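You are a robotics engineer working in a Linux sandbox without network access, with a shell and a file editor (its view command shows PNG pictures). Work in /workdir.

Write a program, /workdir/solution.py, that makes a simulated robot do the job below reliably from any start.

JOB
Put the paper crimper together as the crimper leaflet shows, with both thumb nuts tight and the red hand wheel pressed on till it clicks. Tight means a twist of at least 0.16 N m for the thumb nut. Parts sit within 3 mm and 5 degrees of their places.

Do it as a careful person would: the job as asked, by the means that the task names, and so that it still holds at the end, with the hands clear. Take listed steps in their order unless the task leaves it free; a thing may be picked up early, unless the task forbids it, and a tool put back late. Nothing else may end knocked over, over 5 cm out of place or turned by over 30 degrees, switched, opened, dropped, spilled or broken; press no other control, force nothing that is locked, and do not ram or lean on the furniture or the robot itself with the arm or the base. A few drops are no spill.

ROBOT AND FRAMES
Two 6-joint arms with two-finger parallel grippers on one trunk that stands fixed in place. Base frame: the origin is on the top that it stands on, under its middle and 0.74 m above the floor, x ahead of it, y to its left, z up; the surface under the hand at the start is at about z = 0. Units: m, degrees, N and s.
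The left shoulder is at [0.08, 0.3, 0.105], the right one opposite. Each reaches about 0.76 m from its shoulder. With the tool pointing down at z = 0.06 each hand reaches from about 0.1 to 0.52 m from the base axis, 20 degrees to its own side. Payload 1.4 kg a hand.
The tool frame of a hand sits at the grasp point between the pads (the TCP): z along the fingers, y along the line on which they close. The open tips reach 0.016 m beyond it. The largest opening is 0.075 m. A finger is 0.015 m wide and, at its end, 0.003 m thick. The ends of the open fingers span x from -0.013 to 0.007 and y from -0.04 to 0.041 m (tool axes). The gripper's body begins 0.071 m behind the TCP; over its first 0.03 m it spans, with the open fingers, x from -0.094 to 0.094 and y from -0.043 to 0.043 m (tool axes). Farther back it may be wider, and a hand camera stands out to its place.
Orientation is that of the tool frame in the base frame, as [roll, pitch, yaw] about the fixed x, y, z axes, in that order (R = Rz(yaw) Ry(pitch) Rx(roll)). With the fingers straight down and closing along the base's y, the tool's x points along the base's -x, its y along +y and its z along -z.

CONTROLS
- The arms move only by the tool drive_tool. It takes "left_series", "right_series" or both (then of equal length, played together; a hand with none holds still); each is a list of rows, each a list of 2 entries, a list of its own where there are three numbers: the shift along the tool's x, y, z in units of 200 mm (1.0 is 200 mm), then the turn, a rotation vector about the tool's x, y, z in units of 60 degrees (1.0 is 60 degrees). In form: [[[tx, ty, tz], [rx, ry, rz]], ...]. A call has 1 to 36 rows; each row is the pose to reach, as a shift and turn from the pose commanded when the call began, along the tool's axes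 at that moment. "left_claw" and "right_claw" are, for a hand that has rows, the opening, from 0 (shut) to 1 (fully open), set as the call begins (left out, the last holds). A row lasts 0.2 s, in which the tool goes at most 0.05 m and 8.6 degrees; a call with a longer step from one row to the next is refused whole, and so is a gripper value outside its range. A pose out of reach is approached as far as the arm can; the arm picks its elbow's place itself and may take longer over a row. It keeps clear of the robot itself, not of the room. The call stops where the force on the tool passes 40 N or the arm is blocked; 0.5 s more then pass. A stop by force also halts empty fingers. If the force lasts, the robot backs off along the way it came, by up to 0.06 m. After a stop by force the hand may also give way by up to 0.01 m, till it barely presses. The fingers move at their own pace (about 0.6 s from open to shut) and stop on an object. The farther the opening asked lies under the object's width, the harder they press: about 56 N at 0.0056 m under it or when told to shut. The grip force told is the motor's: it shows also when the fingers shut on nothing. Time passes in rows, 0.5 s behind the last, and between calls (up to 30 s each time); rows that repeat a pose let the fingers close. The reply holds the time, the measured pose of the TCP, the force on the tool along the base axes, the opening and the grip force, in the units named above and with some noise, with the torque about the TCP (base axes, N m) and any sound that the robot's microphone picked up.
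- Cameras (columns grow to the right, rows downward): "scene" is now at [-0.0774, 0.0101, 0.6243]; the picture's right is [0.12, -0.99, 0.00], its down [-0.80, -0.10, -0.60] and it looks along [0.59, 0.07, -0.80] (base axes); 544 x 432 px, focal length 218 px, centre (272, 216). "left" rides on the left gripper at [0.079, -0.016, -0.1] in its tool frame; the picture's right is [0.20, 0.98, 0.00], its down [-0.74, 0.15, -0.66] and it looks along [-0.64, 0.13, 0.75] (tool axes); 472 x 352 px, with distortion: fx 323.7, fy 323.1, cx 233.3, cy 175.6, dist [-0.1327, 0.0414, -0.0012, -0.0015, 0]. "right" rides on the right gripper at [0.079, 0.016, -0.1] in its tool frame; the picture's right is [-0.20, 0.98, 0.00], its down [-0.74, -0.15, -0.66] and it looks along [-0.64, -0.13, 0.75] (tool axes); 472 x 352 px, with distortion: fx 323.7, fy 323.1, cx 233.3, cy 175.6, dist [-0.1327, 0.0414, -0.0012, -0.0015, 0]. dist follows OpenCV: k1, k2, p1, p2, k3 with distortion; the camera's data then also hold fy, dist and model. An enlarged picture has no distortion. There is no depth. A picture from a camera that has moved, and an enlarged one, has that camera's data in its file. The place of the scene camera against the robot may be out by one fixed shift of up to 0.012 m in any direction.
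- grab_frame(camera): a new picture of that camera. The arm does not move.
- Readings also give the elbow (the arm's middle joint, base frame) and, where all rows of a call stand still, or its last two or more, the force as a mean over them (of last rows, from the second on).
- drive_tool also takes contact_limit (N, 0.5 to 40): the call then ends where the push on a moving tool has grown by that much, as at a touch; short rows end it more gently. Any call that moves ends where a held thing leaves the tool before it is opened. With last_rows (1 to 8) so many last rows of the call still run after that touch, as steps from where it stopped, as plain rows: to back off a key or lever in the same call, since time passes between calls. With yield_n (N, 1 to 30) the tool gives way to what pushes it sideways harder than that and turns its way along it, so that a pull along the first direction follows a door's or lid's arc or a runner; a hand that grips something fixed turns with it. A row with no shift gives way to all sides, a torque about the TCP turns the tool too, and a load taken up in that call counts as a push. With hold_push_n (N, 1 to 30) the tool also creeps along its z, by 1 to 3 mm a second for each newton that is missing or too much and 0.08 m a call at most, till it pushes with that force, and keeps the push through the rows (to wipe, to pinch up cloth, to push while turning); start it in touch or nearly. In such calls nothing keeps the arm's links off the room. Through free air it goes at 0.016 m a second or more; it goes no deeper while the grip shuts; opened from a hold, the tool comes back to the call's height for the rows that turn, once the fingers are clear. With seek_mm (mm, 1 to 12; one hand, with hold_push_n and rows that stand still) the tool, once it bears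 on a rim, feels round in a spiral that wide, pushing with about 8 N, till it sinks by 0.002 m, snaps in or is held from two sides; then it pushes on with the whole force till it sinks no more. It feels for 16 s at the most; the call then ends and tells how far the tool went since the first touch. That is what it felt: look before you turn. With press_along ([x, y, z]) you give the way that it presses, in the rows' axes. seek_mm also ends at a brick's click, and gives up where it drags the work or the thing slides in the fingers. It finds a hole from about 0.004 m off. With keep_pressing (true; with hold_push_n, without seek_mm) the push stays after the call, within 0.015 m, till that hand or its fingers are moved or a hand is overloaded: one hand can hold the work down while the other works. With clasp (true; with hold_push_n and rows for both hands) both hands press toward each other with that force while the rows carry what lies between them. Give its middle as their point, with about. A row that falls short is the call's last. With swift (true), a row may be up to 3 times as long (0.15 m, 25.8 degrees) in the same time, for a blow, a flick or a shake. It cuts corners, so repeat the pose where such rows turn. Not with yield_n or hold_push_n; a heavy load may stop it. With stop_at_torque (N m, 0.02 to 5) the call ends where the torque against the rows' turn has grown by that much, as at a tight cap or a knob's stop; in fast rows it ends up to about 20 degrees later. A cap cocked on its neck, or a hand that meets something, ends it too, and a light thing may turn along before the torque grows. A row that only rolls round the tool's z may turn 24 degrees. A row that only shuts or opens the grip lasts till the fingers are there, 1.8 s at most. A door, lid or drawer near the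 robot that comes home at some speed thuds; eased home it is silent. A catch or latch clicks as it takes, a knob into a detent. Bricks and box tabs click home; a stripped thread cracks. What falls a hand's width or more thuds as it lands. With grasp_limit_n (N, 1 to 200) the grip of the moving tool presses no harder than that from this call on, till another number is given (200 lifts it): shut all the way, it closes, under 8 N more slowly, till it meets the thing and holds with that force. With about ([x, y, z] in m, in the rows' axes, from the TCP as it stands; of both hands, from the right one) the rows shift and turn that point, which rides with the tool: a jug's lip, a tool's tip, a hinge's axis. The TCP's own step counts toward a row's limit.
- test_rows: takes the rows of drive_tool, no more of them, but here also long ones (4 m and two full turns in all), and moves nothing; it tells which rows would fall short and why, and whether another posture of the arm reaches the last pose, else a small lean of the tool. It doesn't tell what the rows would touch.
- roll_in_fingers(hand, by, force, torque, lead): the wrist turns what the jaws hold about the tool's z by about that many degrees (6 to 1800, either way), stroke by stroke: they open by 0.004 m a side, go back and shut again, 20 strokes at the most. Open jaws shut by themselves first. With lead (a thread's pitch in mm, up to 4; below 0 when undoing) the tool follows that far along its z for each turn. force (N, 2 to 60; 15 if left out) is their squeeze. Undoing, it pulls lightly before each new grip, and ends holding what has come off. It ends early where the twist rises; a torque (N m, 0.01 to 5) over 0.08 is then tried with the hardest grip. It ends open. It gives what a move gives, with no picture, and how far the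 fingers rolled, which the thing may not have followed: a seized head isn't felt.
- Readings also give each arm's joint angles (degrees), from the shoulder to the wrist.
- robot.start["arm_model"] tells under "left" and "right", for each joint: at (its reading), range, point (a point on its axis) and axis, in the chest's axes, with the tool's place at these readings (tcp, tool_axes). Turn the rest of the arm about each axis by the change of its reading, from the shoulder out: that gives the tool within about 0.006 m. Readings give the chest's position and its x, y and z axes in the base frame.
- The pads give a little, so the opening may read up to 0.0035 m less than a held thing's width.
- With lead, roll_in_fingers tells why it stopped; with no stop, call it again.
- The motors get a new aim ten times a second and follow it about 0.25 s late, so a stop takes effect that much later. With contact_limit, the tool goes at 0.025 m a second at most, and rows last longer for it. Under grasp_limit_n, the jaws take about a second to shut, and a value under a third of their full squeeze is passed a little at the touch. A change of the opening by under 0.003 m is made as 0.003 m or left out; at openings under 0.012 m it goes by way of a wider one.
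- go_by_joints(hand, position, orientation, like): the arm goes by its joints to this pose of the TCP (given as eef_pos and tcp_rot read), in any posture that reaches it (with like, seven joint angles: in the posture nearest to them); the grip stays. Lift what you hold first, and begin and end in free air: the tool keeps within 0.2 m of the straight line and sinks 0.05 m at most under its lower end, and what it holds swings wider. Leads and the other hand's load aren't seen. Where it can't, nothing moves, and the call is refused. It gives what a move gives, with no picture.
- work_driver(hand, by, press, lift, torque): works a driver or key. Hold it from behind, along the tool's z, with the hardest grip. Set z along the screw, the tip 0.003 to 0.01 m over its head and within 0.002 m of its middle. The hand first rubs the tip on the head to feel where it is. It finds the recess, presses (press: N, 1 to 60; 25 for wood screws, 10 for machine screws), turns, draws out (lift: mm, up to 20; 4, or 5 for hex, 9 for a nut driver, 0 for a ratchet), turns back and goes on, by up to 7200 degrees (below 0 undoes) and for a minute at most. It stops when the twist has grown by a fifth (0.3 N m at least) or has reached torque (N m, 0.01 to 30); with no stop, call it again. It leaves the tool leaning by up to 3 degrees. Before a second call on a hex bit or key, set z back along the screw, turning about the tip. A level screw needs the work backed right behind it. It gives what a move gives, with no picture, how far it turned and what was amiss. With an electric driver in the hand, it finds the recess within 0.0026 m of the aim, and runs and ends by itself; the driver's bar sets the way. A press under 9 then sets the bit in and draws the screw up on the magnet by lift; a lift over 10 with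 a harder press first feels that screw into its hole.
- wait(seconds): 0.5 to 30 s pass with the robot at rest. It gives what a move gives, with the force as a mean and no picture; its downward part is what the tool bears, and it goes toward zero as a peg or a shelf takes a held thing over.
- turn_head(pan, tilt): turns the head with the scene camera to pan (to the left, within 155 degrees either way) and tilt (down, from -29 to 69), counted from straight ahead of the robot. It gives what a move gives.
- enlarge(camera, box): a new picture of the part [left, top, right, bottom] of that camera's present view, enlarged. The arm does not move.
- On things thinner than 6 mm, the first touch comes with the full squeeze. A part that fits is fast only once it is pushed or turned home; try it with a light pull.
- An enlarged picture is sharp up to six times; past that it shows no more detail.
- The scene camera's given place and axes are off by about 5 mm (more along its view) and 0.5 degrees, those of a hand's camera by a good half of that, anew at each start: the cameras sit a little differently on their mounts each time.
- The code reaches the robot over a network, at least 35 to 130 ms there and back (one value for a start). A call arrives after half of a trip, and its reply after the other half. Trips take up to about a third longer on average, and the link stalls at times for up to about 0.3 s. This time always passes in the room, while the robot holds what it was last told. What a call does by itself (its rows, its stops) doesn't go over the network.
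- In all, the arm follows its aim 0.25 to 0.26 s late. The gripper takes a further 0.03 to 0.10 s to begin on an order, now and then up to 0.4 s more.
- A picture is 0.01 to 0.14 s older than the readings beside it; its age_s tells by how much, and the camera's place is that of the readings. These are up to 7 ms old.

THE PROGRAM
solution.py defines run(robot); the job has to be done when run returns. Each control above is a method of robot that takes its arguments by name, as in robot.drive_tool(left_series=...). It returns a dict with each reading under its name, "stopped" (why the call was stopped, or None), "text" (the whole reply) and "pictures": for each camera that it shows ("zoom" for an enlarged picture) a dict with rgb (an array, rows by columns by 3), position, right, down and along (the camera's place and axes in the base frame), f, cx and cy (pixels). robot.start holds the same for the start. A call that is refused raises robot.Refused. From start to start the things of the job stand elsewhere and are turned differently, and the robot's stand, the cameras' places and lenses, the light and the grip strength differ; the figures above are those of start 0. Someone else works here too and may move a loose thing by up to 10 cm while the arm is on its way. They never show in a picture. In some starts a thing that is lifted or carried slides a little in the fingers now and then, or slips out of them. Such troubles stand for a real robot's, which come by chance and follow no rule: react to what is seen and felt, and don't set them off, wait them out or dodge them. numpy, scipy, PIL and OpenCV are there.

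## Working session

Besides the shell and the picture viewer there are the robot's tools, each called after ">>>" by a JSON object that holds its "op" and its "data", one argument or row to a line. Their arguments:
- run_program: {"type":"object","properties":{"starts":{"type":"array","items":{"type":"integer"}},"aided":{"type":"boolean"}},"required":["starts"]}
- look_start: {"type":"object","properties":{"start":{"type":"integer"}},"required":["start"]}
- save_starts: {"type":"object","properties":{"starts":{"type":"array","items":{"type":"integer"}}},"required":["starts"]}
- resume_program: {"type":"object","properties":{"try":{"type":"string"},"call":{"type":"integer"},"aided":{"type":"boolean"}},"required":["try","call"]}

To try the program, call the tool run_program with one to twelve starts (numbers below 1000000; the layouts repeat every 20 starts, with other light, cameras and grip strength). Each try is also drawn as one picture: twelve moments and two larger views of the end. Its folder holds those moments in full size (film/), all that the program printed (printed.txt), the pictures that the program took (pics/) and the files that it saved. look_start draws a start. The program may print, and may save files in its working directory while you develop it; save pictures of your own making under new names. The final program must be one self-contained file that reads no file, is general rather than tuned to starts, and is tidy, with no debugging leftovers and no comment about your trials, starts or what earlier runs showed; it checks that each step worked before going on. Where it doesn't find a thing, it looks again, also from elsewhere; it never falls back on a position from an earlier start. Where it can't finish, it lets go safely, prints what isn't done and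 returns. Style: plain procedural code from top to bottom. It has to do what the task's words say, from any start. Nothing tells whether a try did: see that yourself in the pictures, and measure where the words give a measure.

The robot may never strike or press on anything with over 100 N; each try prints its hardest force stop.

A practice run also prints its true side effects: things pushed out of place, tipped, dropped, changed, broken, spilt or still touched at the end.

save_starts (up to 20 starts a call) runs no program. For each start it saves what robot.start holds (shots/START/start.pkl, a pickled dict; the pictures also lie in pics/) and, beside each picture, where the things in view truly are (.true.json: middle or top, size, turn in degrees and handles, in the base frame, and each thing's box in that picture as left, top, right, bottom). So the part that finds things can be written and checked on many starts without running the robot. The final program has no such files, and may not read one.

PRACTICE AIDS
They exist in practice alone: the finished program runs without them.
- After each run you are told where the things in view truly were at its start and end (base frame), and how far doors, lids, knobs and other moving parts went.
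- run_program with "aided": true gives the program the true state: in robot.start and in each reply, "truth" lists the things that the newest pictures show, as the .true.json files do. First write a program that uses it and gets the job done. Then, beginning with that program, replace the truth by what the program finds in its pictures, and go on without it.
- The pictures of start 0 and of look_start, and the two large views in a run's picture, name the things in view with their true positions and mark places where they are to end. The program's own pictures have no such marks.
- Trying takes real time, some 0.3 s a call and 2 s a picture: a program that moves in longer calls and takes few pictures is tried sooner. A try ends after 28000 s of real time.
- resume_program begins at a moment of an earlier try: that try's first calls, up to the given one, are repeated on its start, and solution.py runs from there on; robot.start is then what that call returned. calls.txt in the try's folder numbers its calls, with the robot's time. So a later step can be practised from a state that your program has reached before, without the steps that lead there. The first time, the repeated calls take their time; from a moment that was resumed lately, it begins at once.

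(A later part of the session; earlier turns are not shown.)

```bash
cd /workdir; sed -n 470,540p runs/053_start54/log.txt | cut -c1-190; sed -n 211,262p runs/053_start54/log.txt | cut -c1-190
```

```text
   n [-0.1 0.1 -0.6 1.4 -0.4 -5.2] got [-0.0 0.1 -0.0 -0.0 -0.0 0.0] dq [0.0 -0.0 0.0 -0.0 0.0 0.0]
   n [-0.1 -0.0 -0.6 1.4 -0.4 -5.2] got [0.0 0.0 0.0 -0.0 -0.0 0.0] dq [-0.0 -0.0 0.0 -0.0 0.0 0.0]
 L103 c1011 thumb ok sup 0.98/79 0.98/83 0.52/14 0.86/493 dT [-0.3 0.1 0.1 0.0 0.0 0.0] dP [0.1 0.0 -0.1 0.0 -0.1 -0.0] at [-17.4 -54.7 129.3 -1.3 -0.6 80.2]
   n [0.0 0.0 -7.0 0.0 0.0 0.0] got [-1.5 0.6 -5.2 0.5 1.2 0.0] dq [-0.0 0.9 -0.0 0.4 0.0 0.0]
   s [0.9 0.5 -3.8] short [1.3 -0.1 -3.6 0.2 0.3 -0.2] F [1 1 4]  w 24.6
 L104 c1018 thumb ok sup 0.99/81 1.00/91 0.59/16 0.91/513 dT [0.6 -1.2 0.3 -0.2 -0.0 -0.2] dP [-0.4 0.0 0.1 0.0 0.6 0.0] at [-17.6 -56.8 124.6 -0.8 0.4 75.0]
   s [-0.0 0.0 4.0] short [-0.1 0.2 3.8 0.1 0.0 0.0] F [-1 -2 -6]  w 24.6
 L105 c1023 thumb ok sup 0.99/81 1.00/91 0.57/16 0.90/523 dT [-0.1 0.2 0.0 0.0 0.0 0.0] dP [-0.1 0.0 0.0 -0.0 0.0 -0.0] at [-17.6 -56.9 124.8 -0.9 0.5 75.0]
   n [2.1 -0.1 3.8 0.4 -0.9 0.0] got [0.3 0.2 0.0 0.1 -0.1 -0.5] dq [0.0 -0.1 0.1 -0.2 0.0 0.6]
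   n [1.8 -0.3 3.8 0.3 -0.7 0.6] got [0.1 0.1 0.0 0.0 -0.1 -0.2] dq [0.0 -0.1 0.1 -0.1 0.0 0.2]
   n [1.7 -0.3 3.8 0.3 -0.6 0.8] got [-0.0 -0.0 0.1 0.0 -0.0 -0.2] dq [0.0 -0.0 -0.0 0.0 0.1 0.2]
   n [1.8 -0.3 3.7 0.3 -0.6 1.0] got [0.0 -0.0 0.0 0.0 -0.0 -0.2] dq [0.0 -0.0 0.0 -0.0 0.1 0.2]
   n [1.8 -0.3 3.7 0.3 -0.6 1.2] got [0.1 0.1 0.0 0.0 -0.1 -0.1] dq [-0.0 -0.1 0.1 -0.1 -0.0 0.1]
   n [1.7 -0.3 3.6 0.3 -0.5 1.3] got [-0.0 -0.0 0.0 0.0 -0.0 -0.4] dq [-0.0 -0.0 0.0 -0.0 0.1 0.3]
 L106 c1038 thumb ok sup 0.99/81 0.99/91 0.61/16 0.91/508 dT [0.1 -0.4 -0.2 -0.1 0.0 -0.0] dP [0.1 -0.0 -0.1 0.0 0.3 -0.0] at [-17.6 -56.9 124.7 -0.8 0.6 73.4]
   n [2.0 -0.0 3.9 0.3 -0.9 1.6] got [0.1 0.0 0.0 0.0 -0.1 -0.6] dq [0.0 -0.1 0.1 -0.2 0.2 0.6]
   n [1.9 -0.0 3.9 0.2 -0.8 2.3] got [0.1 0.0 0.0 0.0 -0.1 -0.7] dq [0.1 -0.1 0.2 -0.2 0.2 0.6]
   n [1.9 -0.0 3.9 0.2 -0.6 2.9] got [0.1 0.1 -0.1 0.0 -0.2 -0.8] dq [-0.0 -0.2 0.3 -0.3 0.2 0.8]
   n [1.8 -0.1 3.9 0.2 -0.4 3.7] got [0.1 -0.3 0.1 -0.1 -0.2 -0.6] dq [0.0 -0.2 0.3 -0.3 0.2 0.6]
   n [1.7 0.2 3.8 0.2 -0.2 4.3] got [-0.0 -0.0 -0.1 0.0 -0.1 -0.7] dq [-0.0 -0.1 0.2 -0.2 0.2 0.6]
   n [1.7 0.3 3.9 0.2 -0.0 5.0] got [0.1 0.2 0.0 0.1 -0.0 -0.6] dq [-0.0 -0.0 0.0 -0.0 0.1 0.6]
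 L107 c1053 thumb ok sup 0.98/79 0.99/91 0.64/15 0.93/491 dT [-0.3 -0.3 -0.2 -0.1 0.0 0.0] dP [0.5 -0.1 -0.3 -0.0 0.5 -0.0] at [-17.5 -56.5 124.2 -0.5 0.5 69.5]
   n [1.6 0.1 4.4 0.1 -0.6 5.5] got [0.1 -0.0 -0.1 0.0 -0.1 -0.6] dq [-0.0 -0.1 0.2 -0.2 0.2 0.6]
   n [1.5 0.1 4.5 0.1 -0.5 6.1] got [0.1 -0.2 0.2 -0.1 -0.2 -0.6] dq [0.2 -0.2 0.2 -0.3 0.2 0.5]
   n [1.5 0.3 4.3 0.2 -0.3 6.7] got [-0.1 -0.0 -0.1 0.0 -0.1 -0.7] dq [-0.0 -0.1 0.2 -0.2 0.2 0.7]
   n [1.5 0.4 4.3 0.1 -0.1 7.3] got [-0.0 0.2 0.0 0.1 -0.0 -0.8] dq [0.0 -0.0 0.0 -0.0 0.2 0.8]
   n [1.5 0.2 4.3 0.0 -0.1 8.1] got [-0.0 -0.3 0.0 -0.0 -0.0 -0.8] dq [0.1 -0.0 0.0 -0.1 0.3 0.7]
   n [1.5 0.5 4.3 0.0 -0.1 8.9] got [0.1 0.4 -0.1 0.1 -0.1 -0.9] dq [0.1 -0.1 0.2 -0.2 0.3 0.9]
 L108 c1068 thumb ok sup 0.98/79 0.99/89 0.77/12 0.92/497 dT [-0.4 -0.1 -0.1 -0.1 0.0 0.1] dP [0.1 -0.0 -0.1 -0.0 0.6 -0.0] at [-17.7 -56.5 124.0 -0.4 0.5 65.3]
   n [1.6 -0.0 4.5 -0.0 -0.6 9.7] got [0.2 0.0 -0.0 0.0 -0.2 -0.2] dq [-0.0 -0.2 0.3 -0.3 0.0 0.2]
   n [1.5 -0.1 4.6 0.0 -0.4 9.8] got [0.1 0.0 0.0 0.0 -0.1 -0.0] dq [-0.1 -0.1 0.1 -0.1 0.0 0.0]
   n [1.5 -0.1 4.5 0.0 -0.3 9.9] got [0.1 -0.2 0.1 -0.1 -0.2 -0.1] dq [0.1 -0.2 0.2 -0.3 0.1 0.1]
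   n [1.4 0.1 4.4 0.1 -0.1 10.0] got [0.0 0.2 -0.0 0.0 -0.2 -0.5] dq [0.0 -0.2 0.3 -0.3 0.2 0.5]
   n [1.4 -0.0 4.4 0.1 0.2 10.5] got [0.1 0.0 -0.0 0.0 -0.2 -0.1] dq [-0.0 -0.2 0.2 -0.3 0.0 0.1]
   n [1.3 -0.1 4.5 0.1 0.4 10.6] got [0.1 0.0 0.0 -0.0 -0.1 0.0] dq [-0.1 -0.1 0.1 -0.1 -0.1 -0.1]
 L109 c1083 thumb ok sup 0.97/79 1.00/89 0.80/11 0.91/485 dT [-0.3 -0.4 -0.1 -0.1 0.1 -0.0] dP [0.0 0.0 -0.0 -0.0 0.8 -0.0] at [-17.8 -56.5 123.9 -0.4 0.3 64.4]
   n [1.7 -0.1 4.6 0.1 -0.5 10.6] got [0.1 0.0 -0.0 0.0 0.0 -0.0] dq [-0.1 0.0 -0.0 0.0 -0.1 0.1]
   n [1.6 -0.1 4.6 0.1 -0.5 10.6] got [0.1 0.1 0.0 0.0 -0.2 -0.1] dq [0.1 -0.2 0.3 -0.3 0.1 0.1]
   n [1.5 -0.2 4.6 0.1 -0.2 10.7] got [0.1 -0.2 0.1 -0.1 -0.2 -0.0] dq [0.1 -0.2 0.2 -0.2 0.1 -0.0]
   n [1.5 0.0 4.5 0.2 -0.0 10.7] got [0.0 0.0 0.0 -0.0 -0.1 -0.1] dq [0.1 -0.1 0.1 -0.1 0.0 0.2]
   n [1.5 0.0 4.5 0.2 0.1 10.8] got [0.0 0.2 0.0 0.0 -0.1 -0.2] dq [0.0 -0.1 0.1 -0.1 0.1 0.2]
   n [1.4 -0.2 4.4 0.2 0.2 11.0] got [-0.0 0.0 -0.3 -0.0 -0.3 0.0] dq [-0.1 -0.3 0.5 -0.4 -0.0 -0.0]
 L110 c1098 thumb ok sup 0.99/80 1.00/90 0.82/9 0.93/478 dT [-0.0 -0.2 0.1 -0.0 0.0 -0.1] dP [-0.1 0.0 0.0 -0.0 1.0 -0.0] at [-17.9 -56.5 124.0 -0.5 0.3 63.9]
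   n [1.8 -0.2 4.6 0.2 -0.5 11.1] got [0.2 -0.0 0.1 -0.0 -0.4 0.0] dq [-0.0 -0.4 0.5 -0.5 -0.0 -0.0]
   n [1.7 -0.2 4.5 0.3 -0.1 11.1] got [0.0 0.0 0.1 -0.0 -0.2 0.0] dq [0.0 -0.2 0.2 -0.3 0.1 0.0]
   n [1.7 -0.2 4.4 0.3 0.1 11.0] got [0.3 -0.0 -0.1 -0.1 -0.6 0.0] dq [-0.0 -0.5 0.7 -0.8 -0.1 -0.0]
   n [1.4 -0.2 4.5 0.4 0.8 11.0] got [0.1 0.1 0.0 0.0 -0.1 -0.1] dq [0.0 -0.1 0.1 -0.1 0.0 0.1]
   n [1.4 -0.2 4.5 0.4 0.9 11.1] got [0.1 0.0 -0.0 -0.0 -0.2 -0.0] dq [-0.1 -0.2 0.3 -0.3 -0.0 0.0]
   n [1.3 -0.2 4.5 0.4 1.1 11.1] got [0.4 -0.0 0.2 -0.0 -0.3 -0.0] dq [0.0 -0.2 0.2 -0.3 -0.0 0.0]
 L111 c1113 thumb ok sup 0.99/80 0.98/92 0.79/7 0.92/469 dT [-0.4 -0.6 -0.2 -0.1 0.1 -0.1] dP [-0.3 0.0 0.1 0.0 1.8 0.0] at [-18.0 -56.7 124.1 -0.5 0.3 63.8]
   n [2.0 -0.2 4.5 0.2 -0.5 11.2] got [0.1 0.0 0.0 0.0 -0.1 -0.0] dq [0.0 -0.1 0.1 -0.1 0.0 0.0]
   n [1.9 -0.2 4.4 0.3 -0.4 11.2] got [0.2 0.0 0.0 -0.0 -0.3 0.0] dq [-0.1 -0.3 0.4 -0.4 -0.1 -0.1]
   n [1.7 -0.2 4.4 0.3 -0.1 11.2] got [0.2 0.0 0.0 -0.0 -0.3 -0.0] dq [-0.0 -0.3 0.3 -0.4 0.0 0.1]
   n [1.5 -0.2 4.3 0.4 0.2 11.2] got [0.0 0.0 0.0 -0.0 -0.3 0.0] dq [0.0 -0.3 0.4 -0.4 -0.1 -0.1]
   n [1.5 -0.3 4.3 0.4 0.5 11.2] got [0.1 -0.0 -0.0 -0.0 -0.2 0.0] dq [0.0 -0.2 0.2 -0.3 -0.0 0.0]
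   n [1.4 -0.2 4.3 0.5 0.7 11.2] got [-0.0 0.0 0.1 -0.0 -0.1 0.0] dq [0.0 -0.1 0.1 -0.1 -0.0 -0.1]
 L112 c1128 thumb ok sup 0.96/81 0.95/92 0.78/6 0.95/463 dT [-0.3 -0.6 -0.6 -0.1 0.1 -0.1] dP [-0.3 0.0 0.1 0.0 1.3 0.0] at [-18.3 -57.1 123.8 -0.6 0.3 63.7]
   n [2.4 -0.2 4.8 0.3 -0.6 11.3] got [0.1 0.0 -0.0 -0.0 -0.1 0.0] dq [-0.1 -0.1 0.1 -0.1 0.0 0.1]
   n [2.3 -0.2 4.8 0.3 -0.5 11.3] got [0.1 0.0 0.1 -0.0 -0.1 0.0] dq [-0.0 -0.1 0.1 -0.1 -0.0 -0.0]
   n [2.3 -0.2 4.7 0.3 -0.3 11.3] got [-0.0 0.0 -0.0 0.0 -0.1 -0.0] dq [-0.0 -0.1 0.2 -0.1 0.0 0.1]
   n [2.3 -0.3 4.8 0.3 -0.2 11.3] got [0.1 0.0 0.1 0.1 -0.2 0.0] dq [-0.1 -0.2 0.2 -0.2 -0.1 -0.1]
   n [2.2 -0.3 4.6 0.3 -0.0 11.3] got [0.0 0.0 -0.1 -0.0 -0.2 0.0] dq [0.1 -0.2 0.3 -0.3 0.1 0.1]
   n [2.2 -0.3 4.7 0.3 0.2 11.3] got [0.1 0.1 0.0 0.0 -0.1 0.0] dq [-0.1 -0.1 0.1 -0.1 -0.1 -0.0]
   n [0.0 0.0 -7.0 0.0 0.0 0.0] got [0.0 0.0 -0.3 0.0 0.2 -0.0] dq [0.1 0.2 -0.1 0.2 0.2 0.0]
   s [2.6 0.8 -3.1] short [2.6 0.7 -3.1 -0.4 0.4 0.6] F [-1 -1 -4]  w 24.5
 L113 c1147 thumb ok sup 1.00/80 0.98/90 0.31/11 0.91/494 dT [1.1 -1.3 -0.3 0.1 -0.2 -0.3] dP [0.9 -0.1 -0.4 0.0 1.0 -0.0] at [-17.5 -56.3 123.0 -0.4 0.0 74.1]
> insert c1147 True cpu19
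> stroke_ends c1147 [np.int64(65), np.int64(-90)] cpu0
   ! 1149 drive_tool stopped in row 16 (right hand): the torque grew by the amount asked; the commanded pose is now the measured one []
   ! restate 1150
> twist c1150 h4.0 to -84 lag 1.0 STOP M[-0.22 0.13 -0.03] F[0 1 -0] w24.6 cpu0
> choose c459 left thumb nut direct left c3.3 w26 -90/25>-46/25 op 16 16 from [85 23 17 0 0 1] cpu1
 L45 c465 thumb ok sup 1.00/108 0.98/108 1.00/2 0.91/313 dT [-0.7 -0.8 -0.3 -0.1 0.1 -0.1] dP [0.3 1.5 0.5 0.0 -0.2 0.1] at [85.3 24.6 17.0 0.1 -0.2 0.9]
   s [3.0 -0.7 -26.3] short [0.1 -0.0 -1.2 -0.0 0.2 0.3] F [2 -0 2]  w 42.1
 L46 c470 thumb ok sup 0.94/108 0.98/108 0.00/0 0.79/245 dT [0.4 0.3 -0.5 0.0 -0.1 -0.0] dP [-0.1 0.2 -0.0 0.0 0.4 0.1] at [85.5 24.9 17.0 0.1 0.2 1.1]
   s [-0.3 -0.2 -14.8] short [-0.1 0.1 1.3 0.1 0.3 0.4] F [-2 2 -0]  w 42.1
 L47 c475 thumb ok sup 0.95/108 0.99/108 0.00/0 0.80/205 dT [0.5 0.5 0.1 -0.1 -0.0 0.1] dP [-0.0 -0.2 0.0 0.1 -0.1 -0.1] at [85.6 24.7 17.0 0.2 0.1 1.0]
> take c476 True cpu3
   s [0.0 0.0 40.0] short [1.5 -0.8 4.5 -0.6 -0.7 0.0] F [-0 -0 -1]  w 24.3
 L48 c486 thumb ok sup 1.00/78 0.99/75 0.80/38 0.88/370 dT [0.5 -0.2 0.3 0.0 -0.1 0.2] dP [1.2 -0.0 -0.5 -0.0 -0.4 -0.0] at [19.6 54.5 141.2 -0.2 -0.2 -44.9]
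   s [-2.6 0.5 -11.0] short [0.2 0.0 -0.6 -0.1 -0.3 -0.0] F [2 -2 1]  w 24.3
   n [0.2 0.2 -2.0 0.1 -0.3 -0.0] got [0.0 0.1 -2.4 -0.0 0.4 0.1] dq [-0.1 0.4 0.1 -0.0 0.0 0.0]
 L49 c493 thumb ok sup 1.00/78 0.98/82 0.85/36 0.87/381 dT [-0.2 -0.2 0.5 -0.1 -0.0 0.0] dP [0.5 0.1 -0.3 -0.0 -0.3 -0.0] at [16.9 54.4 128.6 -0.0 0.3 -44.9]
   n [-0.3 0.5 0.1 0.1 -0.3 -0.1] got [0.0 0.4 -0.0 0.2 -0.1 -0.4] dq [0.0 -0.0 0.1 -0.1 -0.0 -0.6]
   n [-0.4 0.1 0.1 -0.1 -0.2 0.3] got [0.0 0.0 -0.0 0.0 0.0 -0.1] dq [0.0 0.0 -0.0 0.0 -0.0 -0.1]
   n [-0.4 0.0 0.1 -0.1 -0.2 0.4] got [-0.1 0.0 0.2 0.0 0.0 -0.0] dq [-0.1 -0.0 -0.0 0.0 -0.0 -0.0]
   n [-0.3 0.0 -0.1 -0.1 -0.2 0.4] got [-0.1 0.0 -0.1 0.0 0.0 -0.0] dq [-0.0 -0.0 0.0 -0.0 -0.0 -0.0]
 L50 c504 thumb ok sup 1.00/78 0.97/79 0.79/34 0.88/391 dT [-0.2 0.1 -0.1 0.1 0.0 0.0] dP [0.1 -0.0 -0.1 0.0 -0.2 -0.0] at [16.9 54.8 128.4 0.2 0.1 -45.4]
   n [0.0 0.0 -7.0 0.0 0.0 0.0] got [0.1 0.0 -6.0 -0.0 1.1 0.0] dq [0.0 1.0 0.0 0.1 0.1 0.1]
 L51 c509 thumb ok sup 0.97/77 0.95/82 0.83/37 0.87/395 dT [-0.1 0.5 0.3 0.0 -0.1 0.1] dP [0.0 0.0 0.1 -0.0 -1.2 -0.0] at [17.0 55.2 122.8 0.1 -0.0 -45.3]
> insert c509 True cpu5
> stroke_ends c509 [np.int64(90), np.int64(-90)] cpu0
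> twist c511 h3.8 to -84 lag 0.5  M[0.15 0.09 0.02] F[2 -0 3] w24.5 cpu0
> stroke c511 0.0 cpu0
> twist c513 h5.6 to 90 lag -0.1  M[0.03 0.03 -0.03] F[2 -1 1] w41.4 cpu0
> twist c515 h3.6 to -84 lag 0.4  M[0.22 0.15 0.10] F[2 -2 2] w24.2 cpu0
> stroke c515 0.0 cpu0
> twist c517 h5.1 to 90 lag 0.2  M[-0.03 0.03 0.00] F[-1 2 -2] w42.1 cpu0
   ! 519 drive_tool stopped in row 23 (left hand): the torque grew by the amount asked; the commanded pose is now the measured one []
   ! restate 520
> twist c520 h4.8 to -84 lag 10.5 STOP M[0.04 0.05 -0.08] F[6 -4 4] w24.6 cpu0
> stroke c520 1.0 cpu0
> twist c522 h4.7 to 90 lag 0.2  M[-0.01 0.01 -0.05] F[0 -1 0] w41.6 cpu0
> twist c524 h4.4 to 78 lag 0.2  M[0.35 0.09 -0.01] F[2 -1 0] w23.8 cpu0
> twist c526 h4.4 to 66 lag -0.5  M[-0.02 0.13 -0.04] F[-0 0 -1] w23.8 cpu0
> twist c528 h4.4 to 54 lag 0.1  M[-0.11 -0.04 -0.01] F[-1 2 -1] w23.8 cpu0
> twist c530 h4.4 to 42 lag -0.0  M[0.07 -0.02 0.04] F[-1 2 -3] w23.8 cpu0
> twist c532 h4.4 to 30 lag 0.2  M[0.03 0.02 0.01] F[2 -3 2] w23.8 cpu0
> twist c534 h4.4 to 18 lag 0.4  M[-0.03 -0.09 0.09] F[1 -2 -1] w23.8 cpu0
> twist c536 h4.4 to 6 lag 0.1  M[0.26 0.02 0.01] F[-1 -0 -0] w23.8 cpu0
> twist c538 h4.4 to -6 lag 0.0  M[0.05 0.09 0.02] F[-1 0 -2] w23.8 cpu0
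> twist c540 h4.4 to -18 lag 0.2  M[0.17 -0.08 0.06] F[-2 1 -1] w23.8 cpu0
> twist c542 h4.4 to -30 lag -0.1  M[-0.02 -0.11 0.02] F[0 1 -1] w23.8 cpu0
> twist c544 h4.4 to -42 lag -0.1  M[0.15 0.04 -0.02] F[0 -1 -1] w23.8 cpu0
> twist c546 h4.4 to -54 lag 0.1  M[0.12 -0.05 0.04] F[2 -1 0] w23.8 cpu0
> twist c548 h4.4 to -66 lag 0.4  M[0.18 0.13 0.03] F[2 -2 2] w23.8 cpu0
> twist c550 h4.4 to -78 lag -0.1  M[0.14 -0.08 0.06] F[-0 -2 -1] w23.8 cpu0
> stroke c550 0 cpu0
> twist c552 h4.2 to 90 lag 0.3  M[0.06 0.05 -0.01] F[1 -1 0] w41.9 cpu0
 L52 c555 thumb ok sup 0.99/108 1.00/108 1.00/70 0.92/150 dT [0.6 -0.0 0.6 -0.0 -0.2 0.0] dP [-0.2 -0.3 0.2 -0.1 0.0 -0.0] at [16.6 54.8 121.4 -0.0 0.0 -44.9]
> twist c557 h4.1 to -84 lag 0.0  M[0.12 0.09 0.06] F[-1 0 -1] w24.6 cpu0
> stroke c557 0.0 cpu0
> twist c559 h3.9 to 90 lag 0.0  M[0.01 -0.01 -0.02] F[0 0 0] w41.8 cpu0
```

```bash
cd /workdir; wc -l src/*; cat src/70*.py
```

```text
   97 src/10_geom.py
  165 src/20_shapes.py
   77 src/25_parts.py
  190 src/30_see.py
   64 src/40_kin.py
  219 src/50_arm.py
  110 src/55_look.py
  175 src/60_find.py
  254 src/65_plan.py
  285 src/70_handle.py
  117 src/75_fasten.py
  156 src/80_job.py
 1909 total


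# ---------------------------------------------------------------- taking a part

def calibrate(cell, arm):
    """Learns the arm's errors by looks at the stand from well clear of it."""
    found = 0
    for x, y, z, heading in ((-30, 190, 150, 80), (-110, 100, 140, 35), (20, 180, 110, 100), (-70, 170, 170, 60)):
        goal = pose(np.array([x, y * arm.side, z]) * MM, hand_axes(-heading * arm.side, 22))
        if found < 3 and travel(cell, arm, cell.stand.pose @ goal):
            found += locate_hand(cell, arm)
    return found > 0


def squared(part, T):
    """The part's pose in the tool once the pads have turned it flat against them and centred it."""
    axis = T[:3, np.abs(T[1, :3]).argmax()]
    axes = spin(np.cross(axis * np.sign(axis[1]), Y)) @ T[:3, :3]
    across = part.form.corners @ axes[1]
    return pose(T[:3, 3] * [1, 0, 1] - (across.min() + across.max()) / 2 * Y, axes)


def pivoted(T, by):
    """A part's pose in the tool once it has swung round between the pads by so many degrees."""
    return pose(0.01 * Z, turn(Y, by)) @ pose(-0.01 * Z) @ T


def play_of(arm, part, size):
    """How far a part may be from its supposed pose; between the pads it can hardly shift across or turn against them."""
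    if arm.held is not part:
        return looseness(part, 1.5 * size, 2 * size)
    across = part.frame.pose[1, :3] ** 2
    return looseness(part, size * (1.5 - 1.1 * across), size * (0.5 + 2.5 * across))


def explain(cell, arm, part, views, manner):
    """Fits the hand, the part and the stand to a look's views: the part at first "tied", or "free", or all "far" off.

    Returns the poses, their covariance, the share of the part's edges borne out and a score, zero if too little is.
    """
    size, held = 2.5 if manner == "far" else 1, arm.held is part
    others, things = surroundings(cell), cell.fixture + [part.thing]
    hand, own = (arm.tool, size * spread(2.5, 0.7)), (part.frame, play_of(arm, part, size))
    free = [hand, own, (cell.stand, sliding(0.3, 0.2))]
    if manner == "far":
        fit(views[:1], cell.fixture if held else things, others, [hand], rough=True)
        fit(views[::2], [part.thing], others, [own], rough=True)
    if manner == "tied":
        fit(views, things, others, [hand], rounds=(14, 9), coarse=views[::2])
        cover = fit(views, things, others, free, rounds=(5, 3))
    else:
        cover = fit(views, things, others, free, rounds=(14, 9, 5, 3), coarse=views[::2])
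    (share, count), (fixed_share, fixed_count) = (support(views[:2], group, others) for group in ([part.thing], cell.fixture))
    if count <= 30 and not held:
        share, count = support(views, [part.thing], others)
    enough = share > 0.65 and count > 30 and (fixed_share > (0.4 if held else 0.5) or fixed_count < 80)
    score = enough * (support(views, [part.thing], others)[0] + 0.5 * support(views, cell.fixture, others)[0])
    return Record(poses=(arm.tool.pose, part.frame.pose, cell.stand.pose), cover=cover, share=share, score=score)


def look(cell, arm, part, points):
    """Fits the hand and the part to pictures from the hand's and the scene camera; tells whether they bear it out."""
    views, held = [photo(cell, arm), photo(cell, arm, points), photo(cell, None, points)], arm.held is part
    tool, lie, stand = true_pose(arm, arm.q), part.frame.pose, cell.stand.pose
    best = Record(poses=(tool, lie, stand), share=0, score=0)
    for manner, pivot in [("free", 0), ("tied", 0), ("far", 0)] + [("far", by) for by in (-18, 18)] * held:
        if manner != "far" or best.share < (0.88 if held else 0.65):
            arm.tool.pose, cell.stand.pose = tool, stand
            part.frame.pose = pivoted(squared(part, lie), pivot) if held else lie
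            found = explain(cell, arm, part, views, manner)
            if found.score > best.score + 0.015 * (manner != "free"):
                best = found
    arm.tool.pose, part.frame.pose, cell.stand.pose = best.poses
    if best.score:
        learn_pose(arm, best.cover)
        if not held:
            part.frame.pose = true_pose(arm, arm.q) @ inverse(arm.tool.pose) @ part.frame.pose
        arm.tool.pose = true_pose(arm, arm.q)
    return best.score > 0


def look_at(cell, arm, part):
    return look(cell, arm, part, around(world(part.frame)[:3, 3], part.radius + 0.012))


def sight(cell, arm, part):
    """Looks at a lying part from close by; where it isn't as supposed, searches the hand's view for it."""
    if not look_at(cell, arm, part):
        locate_hand(cell, arm)
        part.known = search(cell, part, photo(cell, arm), arm) and look_at(cell, arm, part)
    if part.known and part.form is WHEEL:
        face_by_bore(photo(cell, arm), part, surroundings(cell))
    return part.known


def is_near(part, T, shift, tilt):
    """Whether the part lies within so many mm and degrees of the pose; a turn about its own axis doesn't count."""
    miss = own_gap(T, world(part.frame))
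    return np.linalg.norm(miss[:3]) < shift * MM and np.linalg.norm(miss[3:] * (1 - part.round_about)) < tilt * DEG


def holds(arm):
    return arm.held is not None and -5 * MM < arm.opening - arm.width < 3 * MM


def is_empty(arm):
    return arm.opening < 3 * MM


def close_on(cell, way):
    """Shuts the fingers; the part then rides on the tool."""
    arm, part = way.arm, way.part
    drive(cell, arm, [arm.command] * 3, grasp_limit_n=200, **claw(arm, 0))
    arm.held, arm.width, arm.touching = part, way.grip.width, True
    part.frame.pose, part.frame.parent = squared(part, inverse(arm.tool.pose) @ part.frame.pose @ way.take.twin), arm.tool


def release(arm):
    if arm.held:
        arm.held.frame.pose, arm.held.frame.parent, arm.held = world(arm.held.frame), None, None


def let_go(cell, arm, opening):
    release(arm)
    set_opening(cell, arm, opening)


def withdraw(cell, arm, by):
    slide(cell, arm, shifted(arm.tool.pose, by))
    arm.touching = False


def descend(cell, way, hold):
    """Comes down on the part in stages, looking at it from each; tells whether the fingers got round it."""
    arm, part = way.arm, way.part
    for rise in (0.35 * HOVER, 0, None):
        if not (sight(cell, arm, part) and is_close(part.frame.pose, way.start, 9, 8)):
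            return False
        if rise is not None and not slide(cell, arm, shifted(part.frame.pose @ hold, rise * Z)):
            return False
    if not is_close(arm.tool.pose, part.frame.pose @ hold, 10, 6):
        return False
    settle(cell, arm, np.eye(4), part.frame.pose @ hold, spread((1.5, 1.5, 1.2), 2.5), 3)
    return True


def take(cell, way):
    """Grips the part; tells whether the hand holds it. A grip that fails with the part in its place is not tried again."""
    arm, part, hold = way.arm, way.part, way.take.twin @ way.grip.pose
    if not travel(cell, arm, shifted(way.start @ hold, HOVER * Z), DESCENT, **claw(arm, way.take.opening)):
        return False
    if descend(cell, way, hold):
        close_on(cell, way)
        if holds(arm):
            return True
        let_go(cell, arm, way.take.opening)
        arm.touching = part.known = False
    if not part.known or is_close(part.frame.pose, way.start, 9, 8):
        arm.snags.append(way.start @ hold)
    return False


def lay_down(cell, arm, T, opening):
    """Sets the held part down softly at this pose; tells whether it got there in the hand."""
    part = arm.held
    if not travel(cell, arm, shifted(T, HOVER * Z) @ inverse(part.frame.pose), DESCENT):
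        return False
    for rise in (12 * MM, 4 * MM, -2.5 * MM):
        if is_empty(arm):
            return False
        look_at(cell, arm, part)
        arm.touching = rise < 0
        if not slide(cell, arm, shifted(T, rise * Z) @ inverse(part.frame.pose), 0.004):
            break
    if world(part.frame)[2, 3] > T[2, 3] + 0.01:
        withdraw(cell, arm, 0.02 * Z)
        return False
    let_go(cell, arm, opening)
    withdraw(cell, arm, HOVER * Z)
    sight(cell, arm, part)
    return True


def free_hand(cell, way):
    """A part still in the hand goes back to where it lay on the table, or else to a free spot; a lost one is forgotten."""
    arm, part = way.arm, way.part
    if arm.held and not is_empty(arm):
        things, stages = obstacles(cell, part), stages_of(cell, part, part.rests)
        grip = Record(pose=inverse(part.frame.pose), width=way.grip.width)
        routes = [lift_route(way.start)] * int(way.start[2, 3] < 0.04) + [routes[0] for routes in stages]
        for hold, route in product((grip, way.grip), routes):
            put = cleared(arm, part, hold, route, things)
            if put and (lay_down(cell, arm, route.poses[0] @ put.twin, put.opening) or is_empty(arm)):
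                break
    if arm.held:
        let_go(cell, arm, way.take.opening)
        arm.touching = part.known = False


# ---------------------------------------------------------------- fitting a part

def key_of(step):
    return pose(step.key @ step.twin[:3, :3])


def miss_of(cell, step, part, height=0.0):
    return own_gap(world(part.frame) @ key_of(step), seat_of(cell, step, height) @ key_of(step))


def height_of(cell, step, part):
    return (seat_of(cell, step) - world(part.frame))[:3, 3] @ cell.stand.pose[:3, :3] @ step.way


def is_in_line(cell, step, part, height=0.0):
    """Whether the part, as last seen, is well within 3 mm and 5 degrees of the pose at this height before its seat."""
    return any(is_near(part, seat_of(cell, step, height) @ S, 2.6, 4) for S in part.twins)


def has_entered(cell, step, part):
    height = height_of(cell, step, part)
    return -4 * MM < height < step.entry - MM and is_in_line(cell, step, part, height)


def look_at_fit(cell, arm, step):
    mouth = (seat_of(cell, step, step.entry) @ key_of(step))[:3, 3]
    return look(cell, arm, arm.held, np.vstack([carry(world(arm.held.frame), arm.held.form.corners), around(mouth, 0.025)]))


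def can_seat(cell, arm, step):
    """Whether the part, as it now sits in the fingers, can get to its seat before the hand meets anything."""
    T = seat_of(cell, step) @ inverse(arm.held.frame.pose)
    return (leeway(arm.chain, readings_for(arm, T)) > 0
            and hand_clearance(arm, T, arm.opening, obstacles(cell, arm.held)) > -3 * MM)


def align(cell, arm, step, height):
    """Looks and nudges till the held part is in line with its seat, at this height before it; tells whether it about is."""
    part, arm.touching = arm.held, height < step.entry
    for _ in range(3 if arm.touching else 8):
        if not (holds(arm) and look_at_fit(cell, arm, step) and can_seat(cell, arm, step)):
            return False
        miss = miss_of(cell, step, part, height)
        if (np.abs(miss) < step.tolerance).all():
            break
        if np.linalg.norm(miss[:3]) > 6 * MM:
            if not slide(cell, arm, seat_of(cell, step, height + 1.5 * MM) @ inverse(part.frame.pose)):
                return False
        settle(cell, arm, part.frame.pose @ key_of(step), seat_of(cell, step, height) @ key_of(step), 0.75 * step.tolerance,
               2 if arm.touching else 6)
    return np.linalg.norm(miss[:3]) < 6 * MM


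def push(cell, arm, step):
    """Leads the aligned part toward its seat in short moves, and stops where it makes no headway."""
    part, left, arm.touching = arm.held, np.inf, True
    first = np.r_[(GAP + 3 * MM) * step.way @ step.twin[:3, :3], 0, 0, 0]
    nudge(cell, arm, part.frame.pose @ key_of(step), first, step.tolerance * np.r_[1, 1, 1, 3, 3, 3])
    while holds(arm):
        before, left = left, height_of(cell, step, part)
        if before - left < 2 * MM or left < step.stop - 0.5 * MM:
            break
        slide(cell, arm, seat_of(cell, step, max(left - 0.01, step.stop - 2.5 * MM)) @ inverse(part.frame.pose), 0.004)


def back_off(cell, arm, step, by):
    slide(cell, arm, shifted(arm.tool.pose, -by * cell.stand.pose[:3, :3] @ step.way))


def insert(cell, arm, step):
    """Slides the held part in as far as its stop; where it catches, backs off a little, aligns it anew and pushes again."""
    part, height = arm.held, step.entry + GAP
    ready = has_entered(cell, step, part) or (travel(cell, arm, seat_of(cell, step, height + 0.012) @ inverse(part.frame.pose))
                                              and align(cell, arm, step, height))
    for _ in range(6):
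        if ready:
            push(cell, arm, step)
        if not (ready and holds(arm)):
            return False
        look_at_fit(cell, arm, step)
        if height_of(cell, step, part) < step.stop + min(2 * MM, 0.6 * (step.entry - step.stop)):
            return True
        height = min(height_of(cell, step, part), step.entry) + GAP
        back_off(cell, arm, step, GAP)
        ready = align(cell, arm, step, height)
    return False
```

```bash
cd /workdir; sed -n 541,619p runs/053_start54/log.txt | grep -v "^> stroke" | cut -c1-190; cat src/25_parts.py
```

```text
> twist c1152 h5.8 to 65 lag -0.2  M[0.01 -0.01 0.00] F[-2 -1 -2] w41.8 cpu0
> twist c1154 h3.8 to -84 lag -0.0  M[-0.12 0.08 0.01] F[-1 -1 1] w24.6 cpu0
> twist c1156 h5.4 to 65 lag -0.1  M[-0.01 -0.05 -0.03] F[-1 -1 -2] w41.8 cpu0
   ! 1158 drive_tool stopped in row 10 (right hand): the torque grew by the amount asked; the commanded pose is now the measured one []
   ! restate 1159
> twist c1159 h5.1 to -84 lag 134.2 STOP M[-0.24 0.43 -0.09] F[-4 -3 -1] w24.8 cpu0
> twist c1161 h5.4 to 65 lag 0.0  M[-0.03 -0.01 0.02] F[-3 -1 -4] w41.8 cpu0
> twist c1163 h5.1 to 53 lag 0.2  M[0.13 -0.35 0.02] F[1 2 0] w24.0 cpu0
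> twist c1165 h5.1 to 41 lag -0.3  M[0.01 -0.31 0.02] F[0 2 0] w24.0 cpu0
> twist c1167 h5.1 to 29 lag -0.3  M[-0.02 0.02 0.03] F[1 2 0] w24.0 cpu0
> twist c1169 h5.1 to 17 lag -0.0  M[0.04 -0.35 0.03] F[1 2 1] w24.0 cpu0
> twist c1171 h5.1 to 5 lag -0.1  M[0.04 -0.16 0.06] F[2 1 -1] w24.0 cpu0
> twist c1173 h5.1 to -7 lag -0.2  M[-0.05 -0.11 0.03] F[2 1 0] w24.0 cpu0
> twist c1175 h5.1 to -19 lag 0.0  M[-0.16 -0.11 0.05] F[0 2 -0] w24.0 cpu0
> twist c1177 h5.1 to -31 lag 0.4  M[-0.25 0.04 0.06] F[0 -1 0] w24.0 cpu0
> twist c1179 h5.1 to -43 lag 0.3  M[-0.21 0.03 0.08] F[-0 -1 -0] w24.0 cpu0
> twist c1181 h5.1 to -55 lag -0.1  M[-0.23 0.06 0.01] F[-2 -2 -0] w24.0 cpu0
> twist c1183 h5.1 to -67 lag 0.4  M[-0.22 0.04 0.05] F[-1 -1 0] w24.0 cpu0
> twist c1185 h5.1 to -79 lag 0.1  M[-0.18 0.01 0.03] F[-1 -0 1] w24.0 cpu0
> twist c1187 h5.0 to 65 lag -0.0  M[-0.02 0.04 -0.01] F[1 1 -1] w41.9 cpu0
> twist c1189 h4.7 to -84 lag -0.4  M[-0.17 0.17 -0.01] F[2 1 0] w24.3 cpu0
> twist c1191 h4.5 to 65 lag 0.1  M[0.02 -0.02 -0.02] F[-2 -2 -3] w42.2 cpu0
 L114 c1194 thumb ok sup 0.97/109 0.99/109 1.00/2 0.87/304 dT [-0.3 0.4 0.7 0.2 -0.1 0.1] dP [-1.1 -1.3 1.3 -0.2 0.7 -0.0] at [-16.1 -56.3 122.9 -0.6 0.5 74.9]
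> twist c1196 h3.9 to -84 lag -0.4  M[0.01 0.04 0.06] F[0 -0 0] w24.2 cpu0
> twist c1198 h5.5 to 65 lag 0.2  M[-0.04 -0.01 0.00] F[-0 0 -2] w42.2 cpu0
> twist c1200 h5.2 to -84 lag -0.1  M[-0.17 0.14 0.07] F[-0 -1 0] w24.2 cpu0
> twist c1202 h5.0 to 65 lag 0.1  M[-0.02 0.03 -0.03] F[-2 0 -3] w42.2 cpu0
> twist c1204 h4.7 to -84 lag -0.1  M[-0.09 0.11 0.02] F[1 0 0] w24.2 cpu0
> twist c1206 h4.6 to 65 lag 0.1  M[-0.04 0.02 -0.03] F[-0 -0 -2] w42.2 cpu0
> twist c1208 h4.3 to -84 lag 0.1  M[-0.13 0.14 0.04] F[1 -1 0] w24.2 cpu0
> twist c1210 h4.2 to 65 lag 0.3  M[-0.02 0.03 -0.03] F[-2 -1 -2] w42.2 cpu0
 L115 c1213 thumb ok sup 0.94/109 0.97/109 0.58/4 0.85/307 dT [0.2 0.2 0.6 0.1 -0.1 0.0] dP [-1.0 -1.3 0.0 -0.3 0.6 -0.0] at [-16.1 -56.3 121.2 -0.6 0.3 75.0]
> twist c1215 h3.9 to -84 lag -0.0  M[-0.11 0.17 0.09] F[-2 -3 0] w24.2 cpu0
> twist c1217 h3.8 to 65 lag 0.1  M[-0.02 -0.04 0.06] F[-3 -2 -3] w42.2 cpu0
> twist c1219 h3.5 to -84 lag -0.2  M[-0.28 0.27 0.03] F[2 2 -0] w24.2 cpu0
> twist c1221 h3.4 to 65 lag 0.2  M[-0.04 0.01 -0.01] F[-2 -1 -3] w42.1 cpu0
> twist c1223 h3.1 to -84 lag -0.1  M[-0.03 0.13 0.05] F[0 -1 0] w24.2 cpu0
> twist c1225 h3.0 to 65 lag 0.0  M[-0.04 -0.01 -0.02] F[-2 -2 -3] w42.1 cpu0
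> twist c1227 h2.7 to -84 lag 0.0  M[0.03 -0.02 0.06] F[0 -2 -1] w24.2 cpu0
> twist c1229 h2.6 to 65 lag 0.3  M[-0.02 -0.02 0.02] F[-3 -2 -3] w42.1 cpu0
 L116 c1232 thumb ok sup 0.96/109 0.96/109 0.67/3 0.86/310 dT [0.1 0.3 0.4 0.1 -0.1 0.1] dP [-1.2 -1.5 0.1 -0.3 0.6 -0.0] at [-15.9 -56.5 119.7 -0.6 0.3 75.0]
> twist c1234 h2.4 to -84 lag -0.2  M[-0.25 0.19 -0.01] F[0 0 0] w24.2 cpu0
> twist c1236 h2.3 to 65 lag 0.3  M[-0.03 0.04 0.01] F[-1 -1 -1] w42.2 cpu0
> twist c1238 h2.0 to -84 lag -0.1  M[-0.10 -0.01 0.05] F[-1 -2 -0] w24.2 cpu0
> twist c1240 h1.9 to 65 lag -0.0  M[-0.05 0.01 -0.01] F[-2 -1 -2] w42.2 cpu0
   ! 1242 drive_tool stopped in row 22 (right hand): the torque grew by the amount asked; the commanded pose is now the measured one []
   ! restate 1243
> twist c1243 h1.6 to -84 lag 2.4 STOP M[-0.23 0.06 0.01] F[-0 1 -1] w24.2 cpu0
> twist c1245 h1.4 to 65 lag 0.2  M[-0.02 -0.01 0.00] F[-1 -0 -1] w42.2 cpu0
> twist c1247 h1.1 to 53 lag 3.1  M[0.07 -0.27 0.42] F[1 0 -1] w24.3 cpu0
> twist c1249 h1.1 to 41 lag 3.4  M[-0.05 -0.17 0.58] F[2 2 1] w24.3 cpu0
> twist c1251 h1.1 to 29 lag 4.3  M[-0.23 0.22 0.80] F[3 1 1] w24.3 cpu0
> twist c1253 h1.1 to 17 lag 4.2  M[-0.26 0.05 0.74] F[3 1 -0] w24.6 cpu0
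> twist c1255 h1.3 to 21 lag 0.1  M[-0.02 -0.06 0.03] F[-2 -1 -3] w41.6 cpu0
 L117 c1258 thumb ok sup 0.94/109 0.93/109 0.00/0 0.91/280 dT [-1.0 0.5 -0.2 0.1 0.1 0.2] dP [-2.2 -0.4 -0.3 -0.1 0.6 -0.1] at [-17.2 -57.2 118.0 -0.5 0.5 75.2]
> screw c1258 True cpu6
   s [-0.0 0.0 28.0] short [1.0 0.5 2.0 0.2 -0.1 -0.2] F [-3 -2 -4]  w 41.6
 L118 c1264 thumb ok sup 0.97/109 0.92/109 0.90/41 0.82/296 dT [0.5 -0.3 -0.3 -0.0 -0.1 -0.0] dP [-0.2 0.3 -0.3 0.1 0.0 -0.1] at [-17.3 -55.0 116.7 0.1 0.1 75.0]
> check_seat c1264 True cpu1
> free_hand c1264 None cpu0
>>> right thumb nut True c1264 real 1038
>>> ABORT False c1268 real 0


# ---------------------------------------------------------------- the parts and the leaflet's steps

def hand_axes(heading, pitch):
    """Fingers down and the camera looking toward the heading; pitch leans the fingers that way."""
    return turn(Z, heading) @ turn(Y, 180 - pitch)


def grips(heading, width, reaches, floor, cost=0.0, aside=0):
    """Tool poses on a part: the tips reach past its middle, or a point aside along its y, but not below the floor (mm)."""
    out = []
    for pitch in range(-180, 180, 5):
        axes = hand_axes(heading, pitch)
        for k, reach in enumerate(reaches):
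            tip = reach * axes[:, 2] + aside * Y
            tip[2] = max(tip[2], floor + 5.5 * abs(np.sin(pitch * DEG)))
            out.append(Record(pose=pose((tip - 16 * axes[:, 2]) * MM, axes), width=width * MM, cost=cost + k))
    return out


def face_grips(width, axes=np.eye(3), middle=0):
    """Grips on two faces that the part can't be fitted by: those across y of these axes, about this height (mm)."""
    return [Record(pose=pose(middle * MM * Z, axes) @ grip.pose, width=grip.width, cost=grip.cost + 2)
            for grip in grips(0, width, (4, 0), -50)]


def make_part(name, form, holds, rests=(), twins=(), round_about=np.zeros(3), tilts=(), odd_grips=()):
    """Rests are the further ways in which it can lie, first on its side; twins are the turns that leave it the same.

    Set down at one of the tilts, it still rights itself. The odd grips serve only to get it out of a tight corner.
    """
    node = frame(np.eye(4))
    return Record(name=name, form=form, frame=node, thing=(form, node), grips=holds, odd_grips=list(odd_grips),
                  rests=[np.eye(3), *rests], twins=np.array([pose(axes=R) for R in (np.eye(3), *twins)]), round_about=round_about,
                  tilts=(0, *tilts), radius=np.linalg.norm(form.corners, axis=1).max(), known=False, placed=False)


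def make_parts():
    half_turn, over = [turn(Z, 180)], [turn(X, 90), turn(X, 180)]
    lobes, knurls = [turn(Y, 22.5 * k) for k in range(1, 16)], [turn(Z, 15 * k) for k in range(1, 24)]
    roller = grips(90, 27, (8, 4), -8) + grips(-90, 27, (8, 4), -8)
    block = grips(0, 14, (5, 2), -4.2) + grips(90, 46, (5, 3, 1, -1), -4.2, cost=2)
    plate = [grip for aside in (0, 30, -30) for grip in grips(90, 50, (6, 1.5), -6, abs(aside) / 5, aside)]
    wheel = grips(90, 39, (8, 5), -8, aside=-3) + grips(-90, 39, (8, 5), -8)
    return ([make_part("driving roller", DRIVER, roller, round_about=Y),
             make_part("idler roller", IDLER, roller, twins=half_turn, round_about=Y),
             make_part("bridge plate", PLATE, plate, twins=half_turn),
             make_part("hand wheel", WHEEL, wheel, [turn(X, -90), turn(X, 90), turn(Y, 11)], lobes, Y, (14, -14), face_grips(20))]
            + [make_part("pressure block", BLOCK, block, over + [turn(Y, 38), turn(Y, 90)], half_turn, tilts=(7, -7),
                         odd_grips=face_grips(25, turn(X, 90), -7.5)) for _ in SIDES]
            + [make_part("thumb nut", NUT, grips(0, 26, (4, 2), -4), over, knurls, Z, (14, -14), face_grips(14, turn(X, 90)))
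               for _ in SIDES])


def step_of(label, name, seat, key, entry, pitches, shift, tilt, stop=0, way=-Z):
    """A part goes along the way to its seat. Over the last mm, the entry, it fits closely, first at the key point.

    It slides as far as the stop; the rest takes a thread or a press. The pitches are the hand's least, best and
    greatest one there; shift and tilt tell how well the part must be in line.
    """
    return Record(label=label, name=name, seat=np.array(seat) * MM, key=np.array(key) * MM, entry=entry * MM, stop=stop * MM,
                  way=way, pitches=pitches, tolerance=spread(shift, tilt), twin=np.eye(4), part=None, tries=0)


def make_steps():
    posts, close = [("left", 1), ("right", -1)], (0.35, 0.35, 2)
    return ([step_of(name, name, (0, 0, z), (0, 0, 0), 105.5 - z, (0, 25, 45), (0.9, 0.45, 2), (0.9, 30, 0.8))
             for name, z in (("driving roller", 45.6), ("idler roller", 72.6))]
            + [step_of(side + " pressure block", "pressure block", (0, 55 * s, 98.7), (17 * s, 0, -5), STUD_TOP - 93.7,
                       (-50, 12, 64), close, (2, 1.5, 1.5)) for side, s in posts]
            + [step_of("bridge plate", "bridge plate", (0, 0, 107), (0, 0, -3), STUD_TOP - 104,
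                       (0, 20, 45), close, (0.8, 1.5, 0.3))]
            + [step_of(side + " thumb nut", "thumb nut", (17 * s, 55 * s, 117), (0, 0, -7), STUD_TOP - 110,
                       (15, 18, 25), close, (1.5, 1.5, 30), 6) for side, s in posts]
            + [step_of("hand wheel", "hand wheel", (0, -77, 45.6), (0, 10, 0), 14,
                       (35, 55, 65), (0.35, 2, 0.35), (1.2, 30, 1.2), 3, Y)])
```

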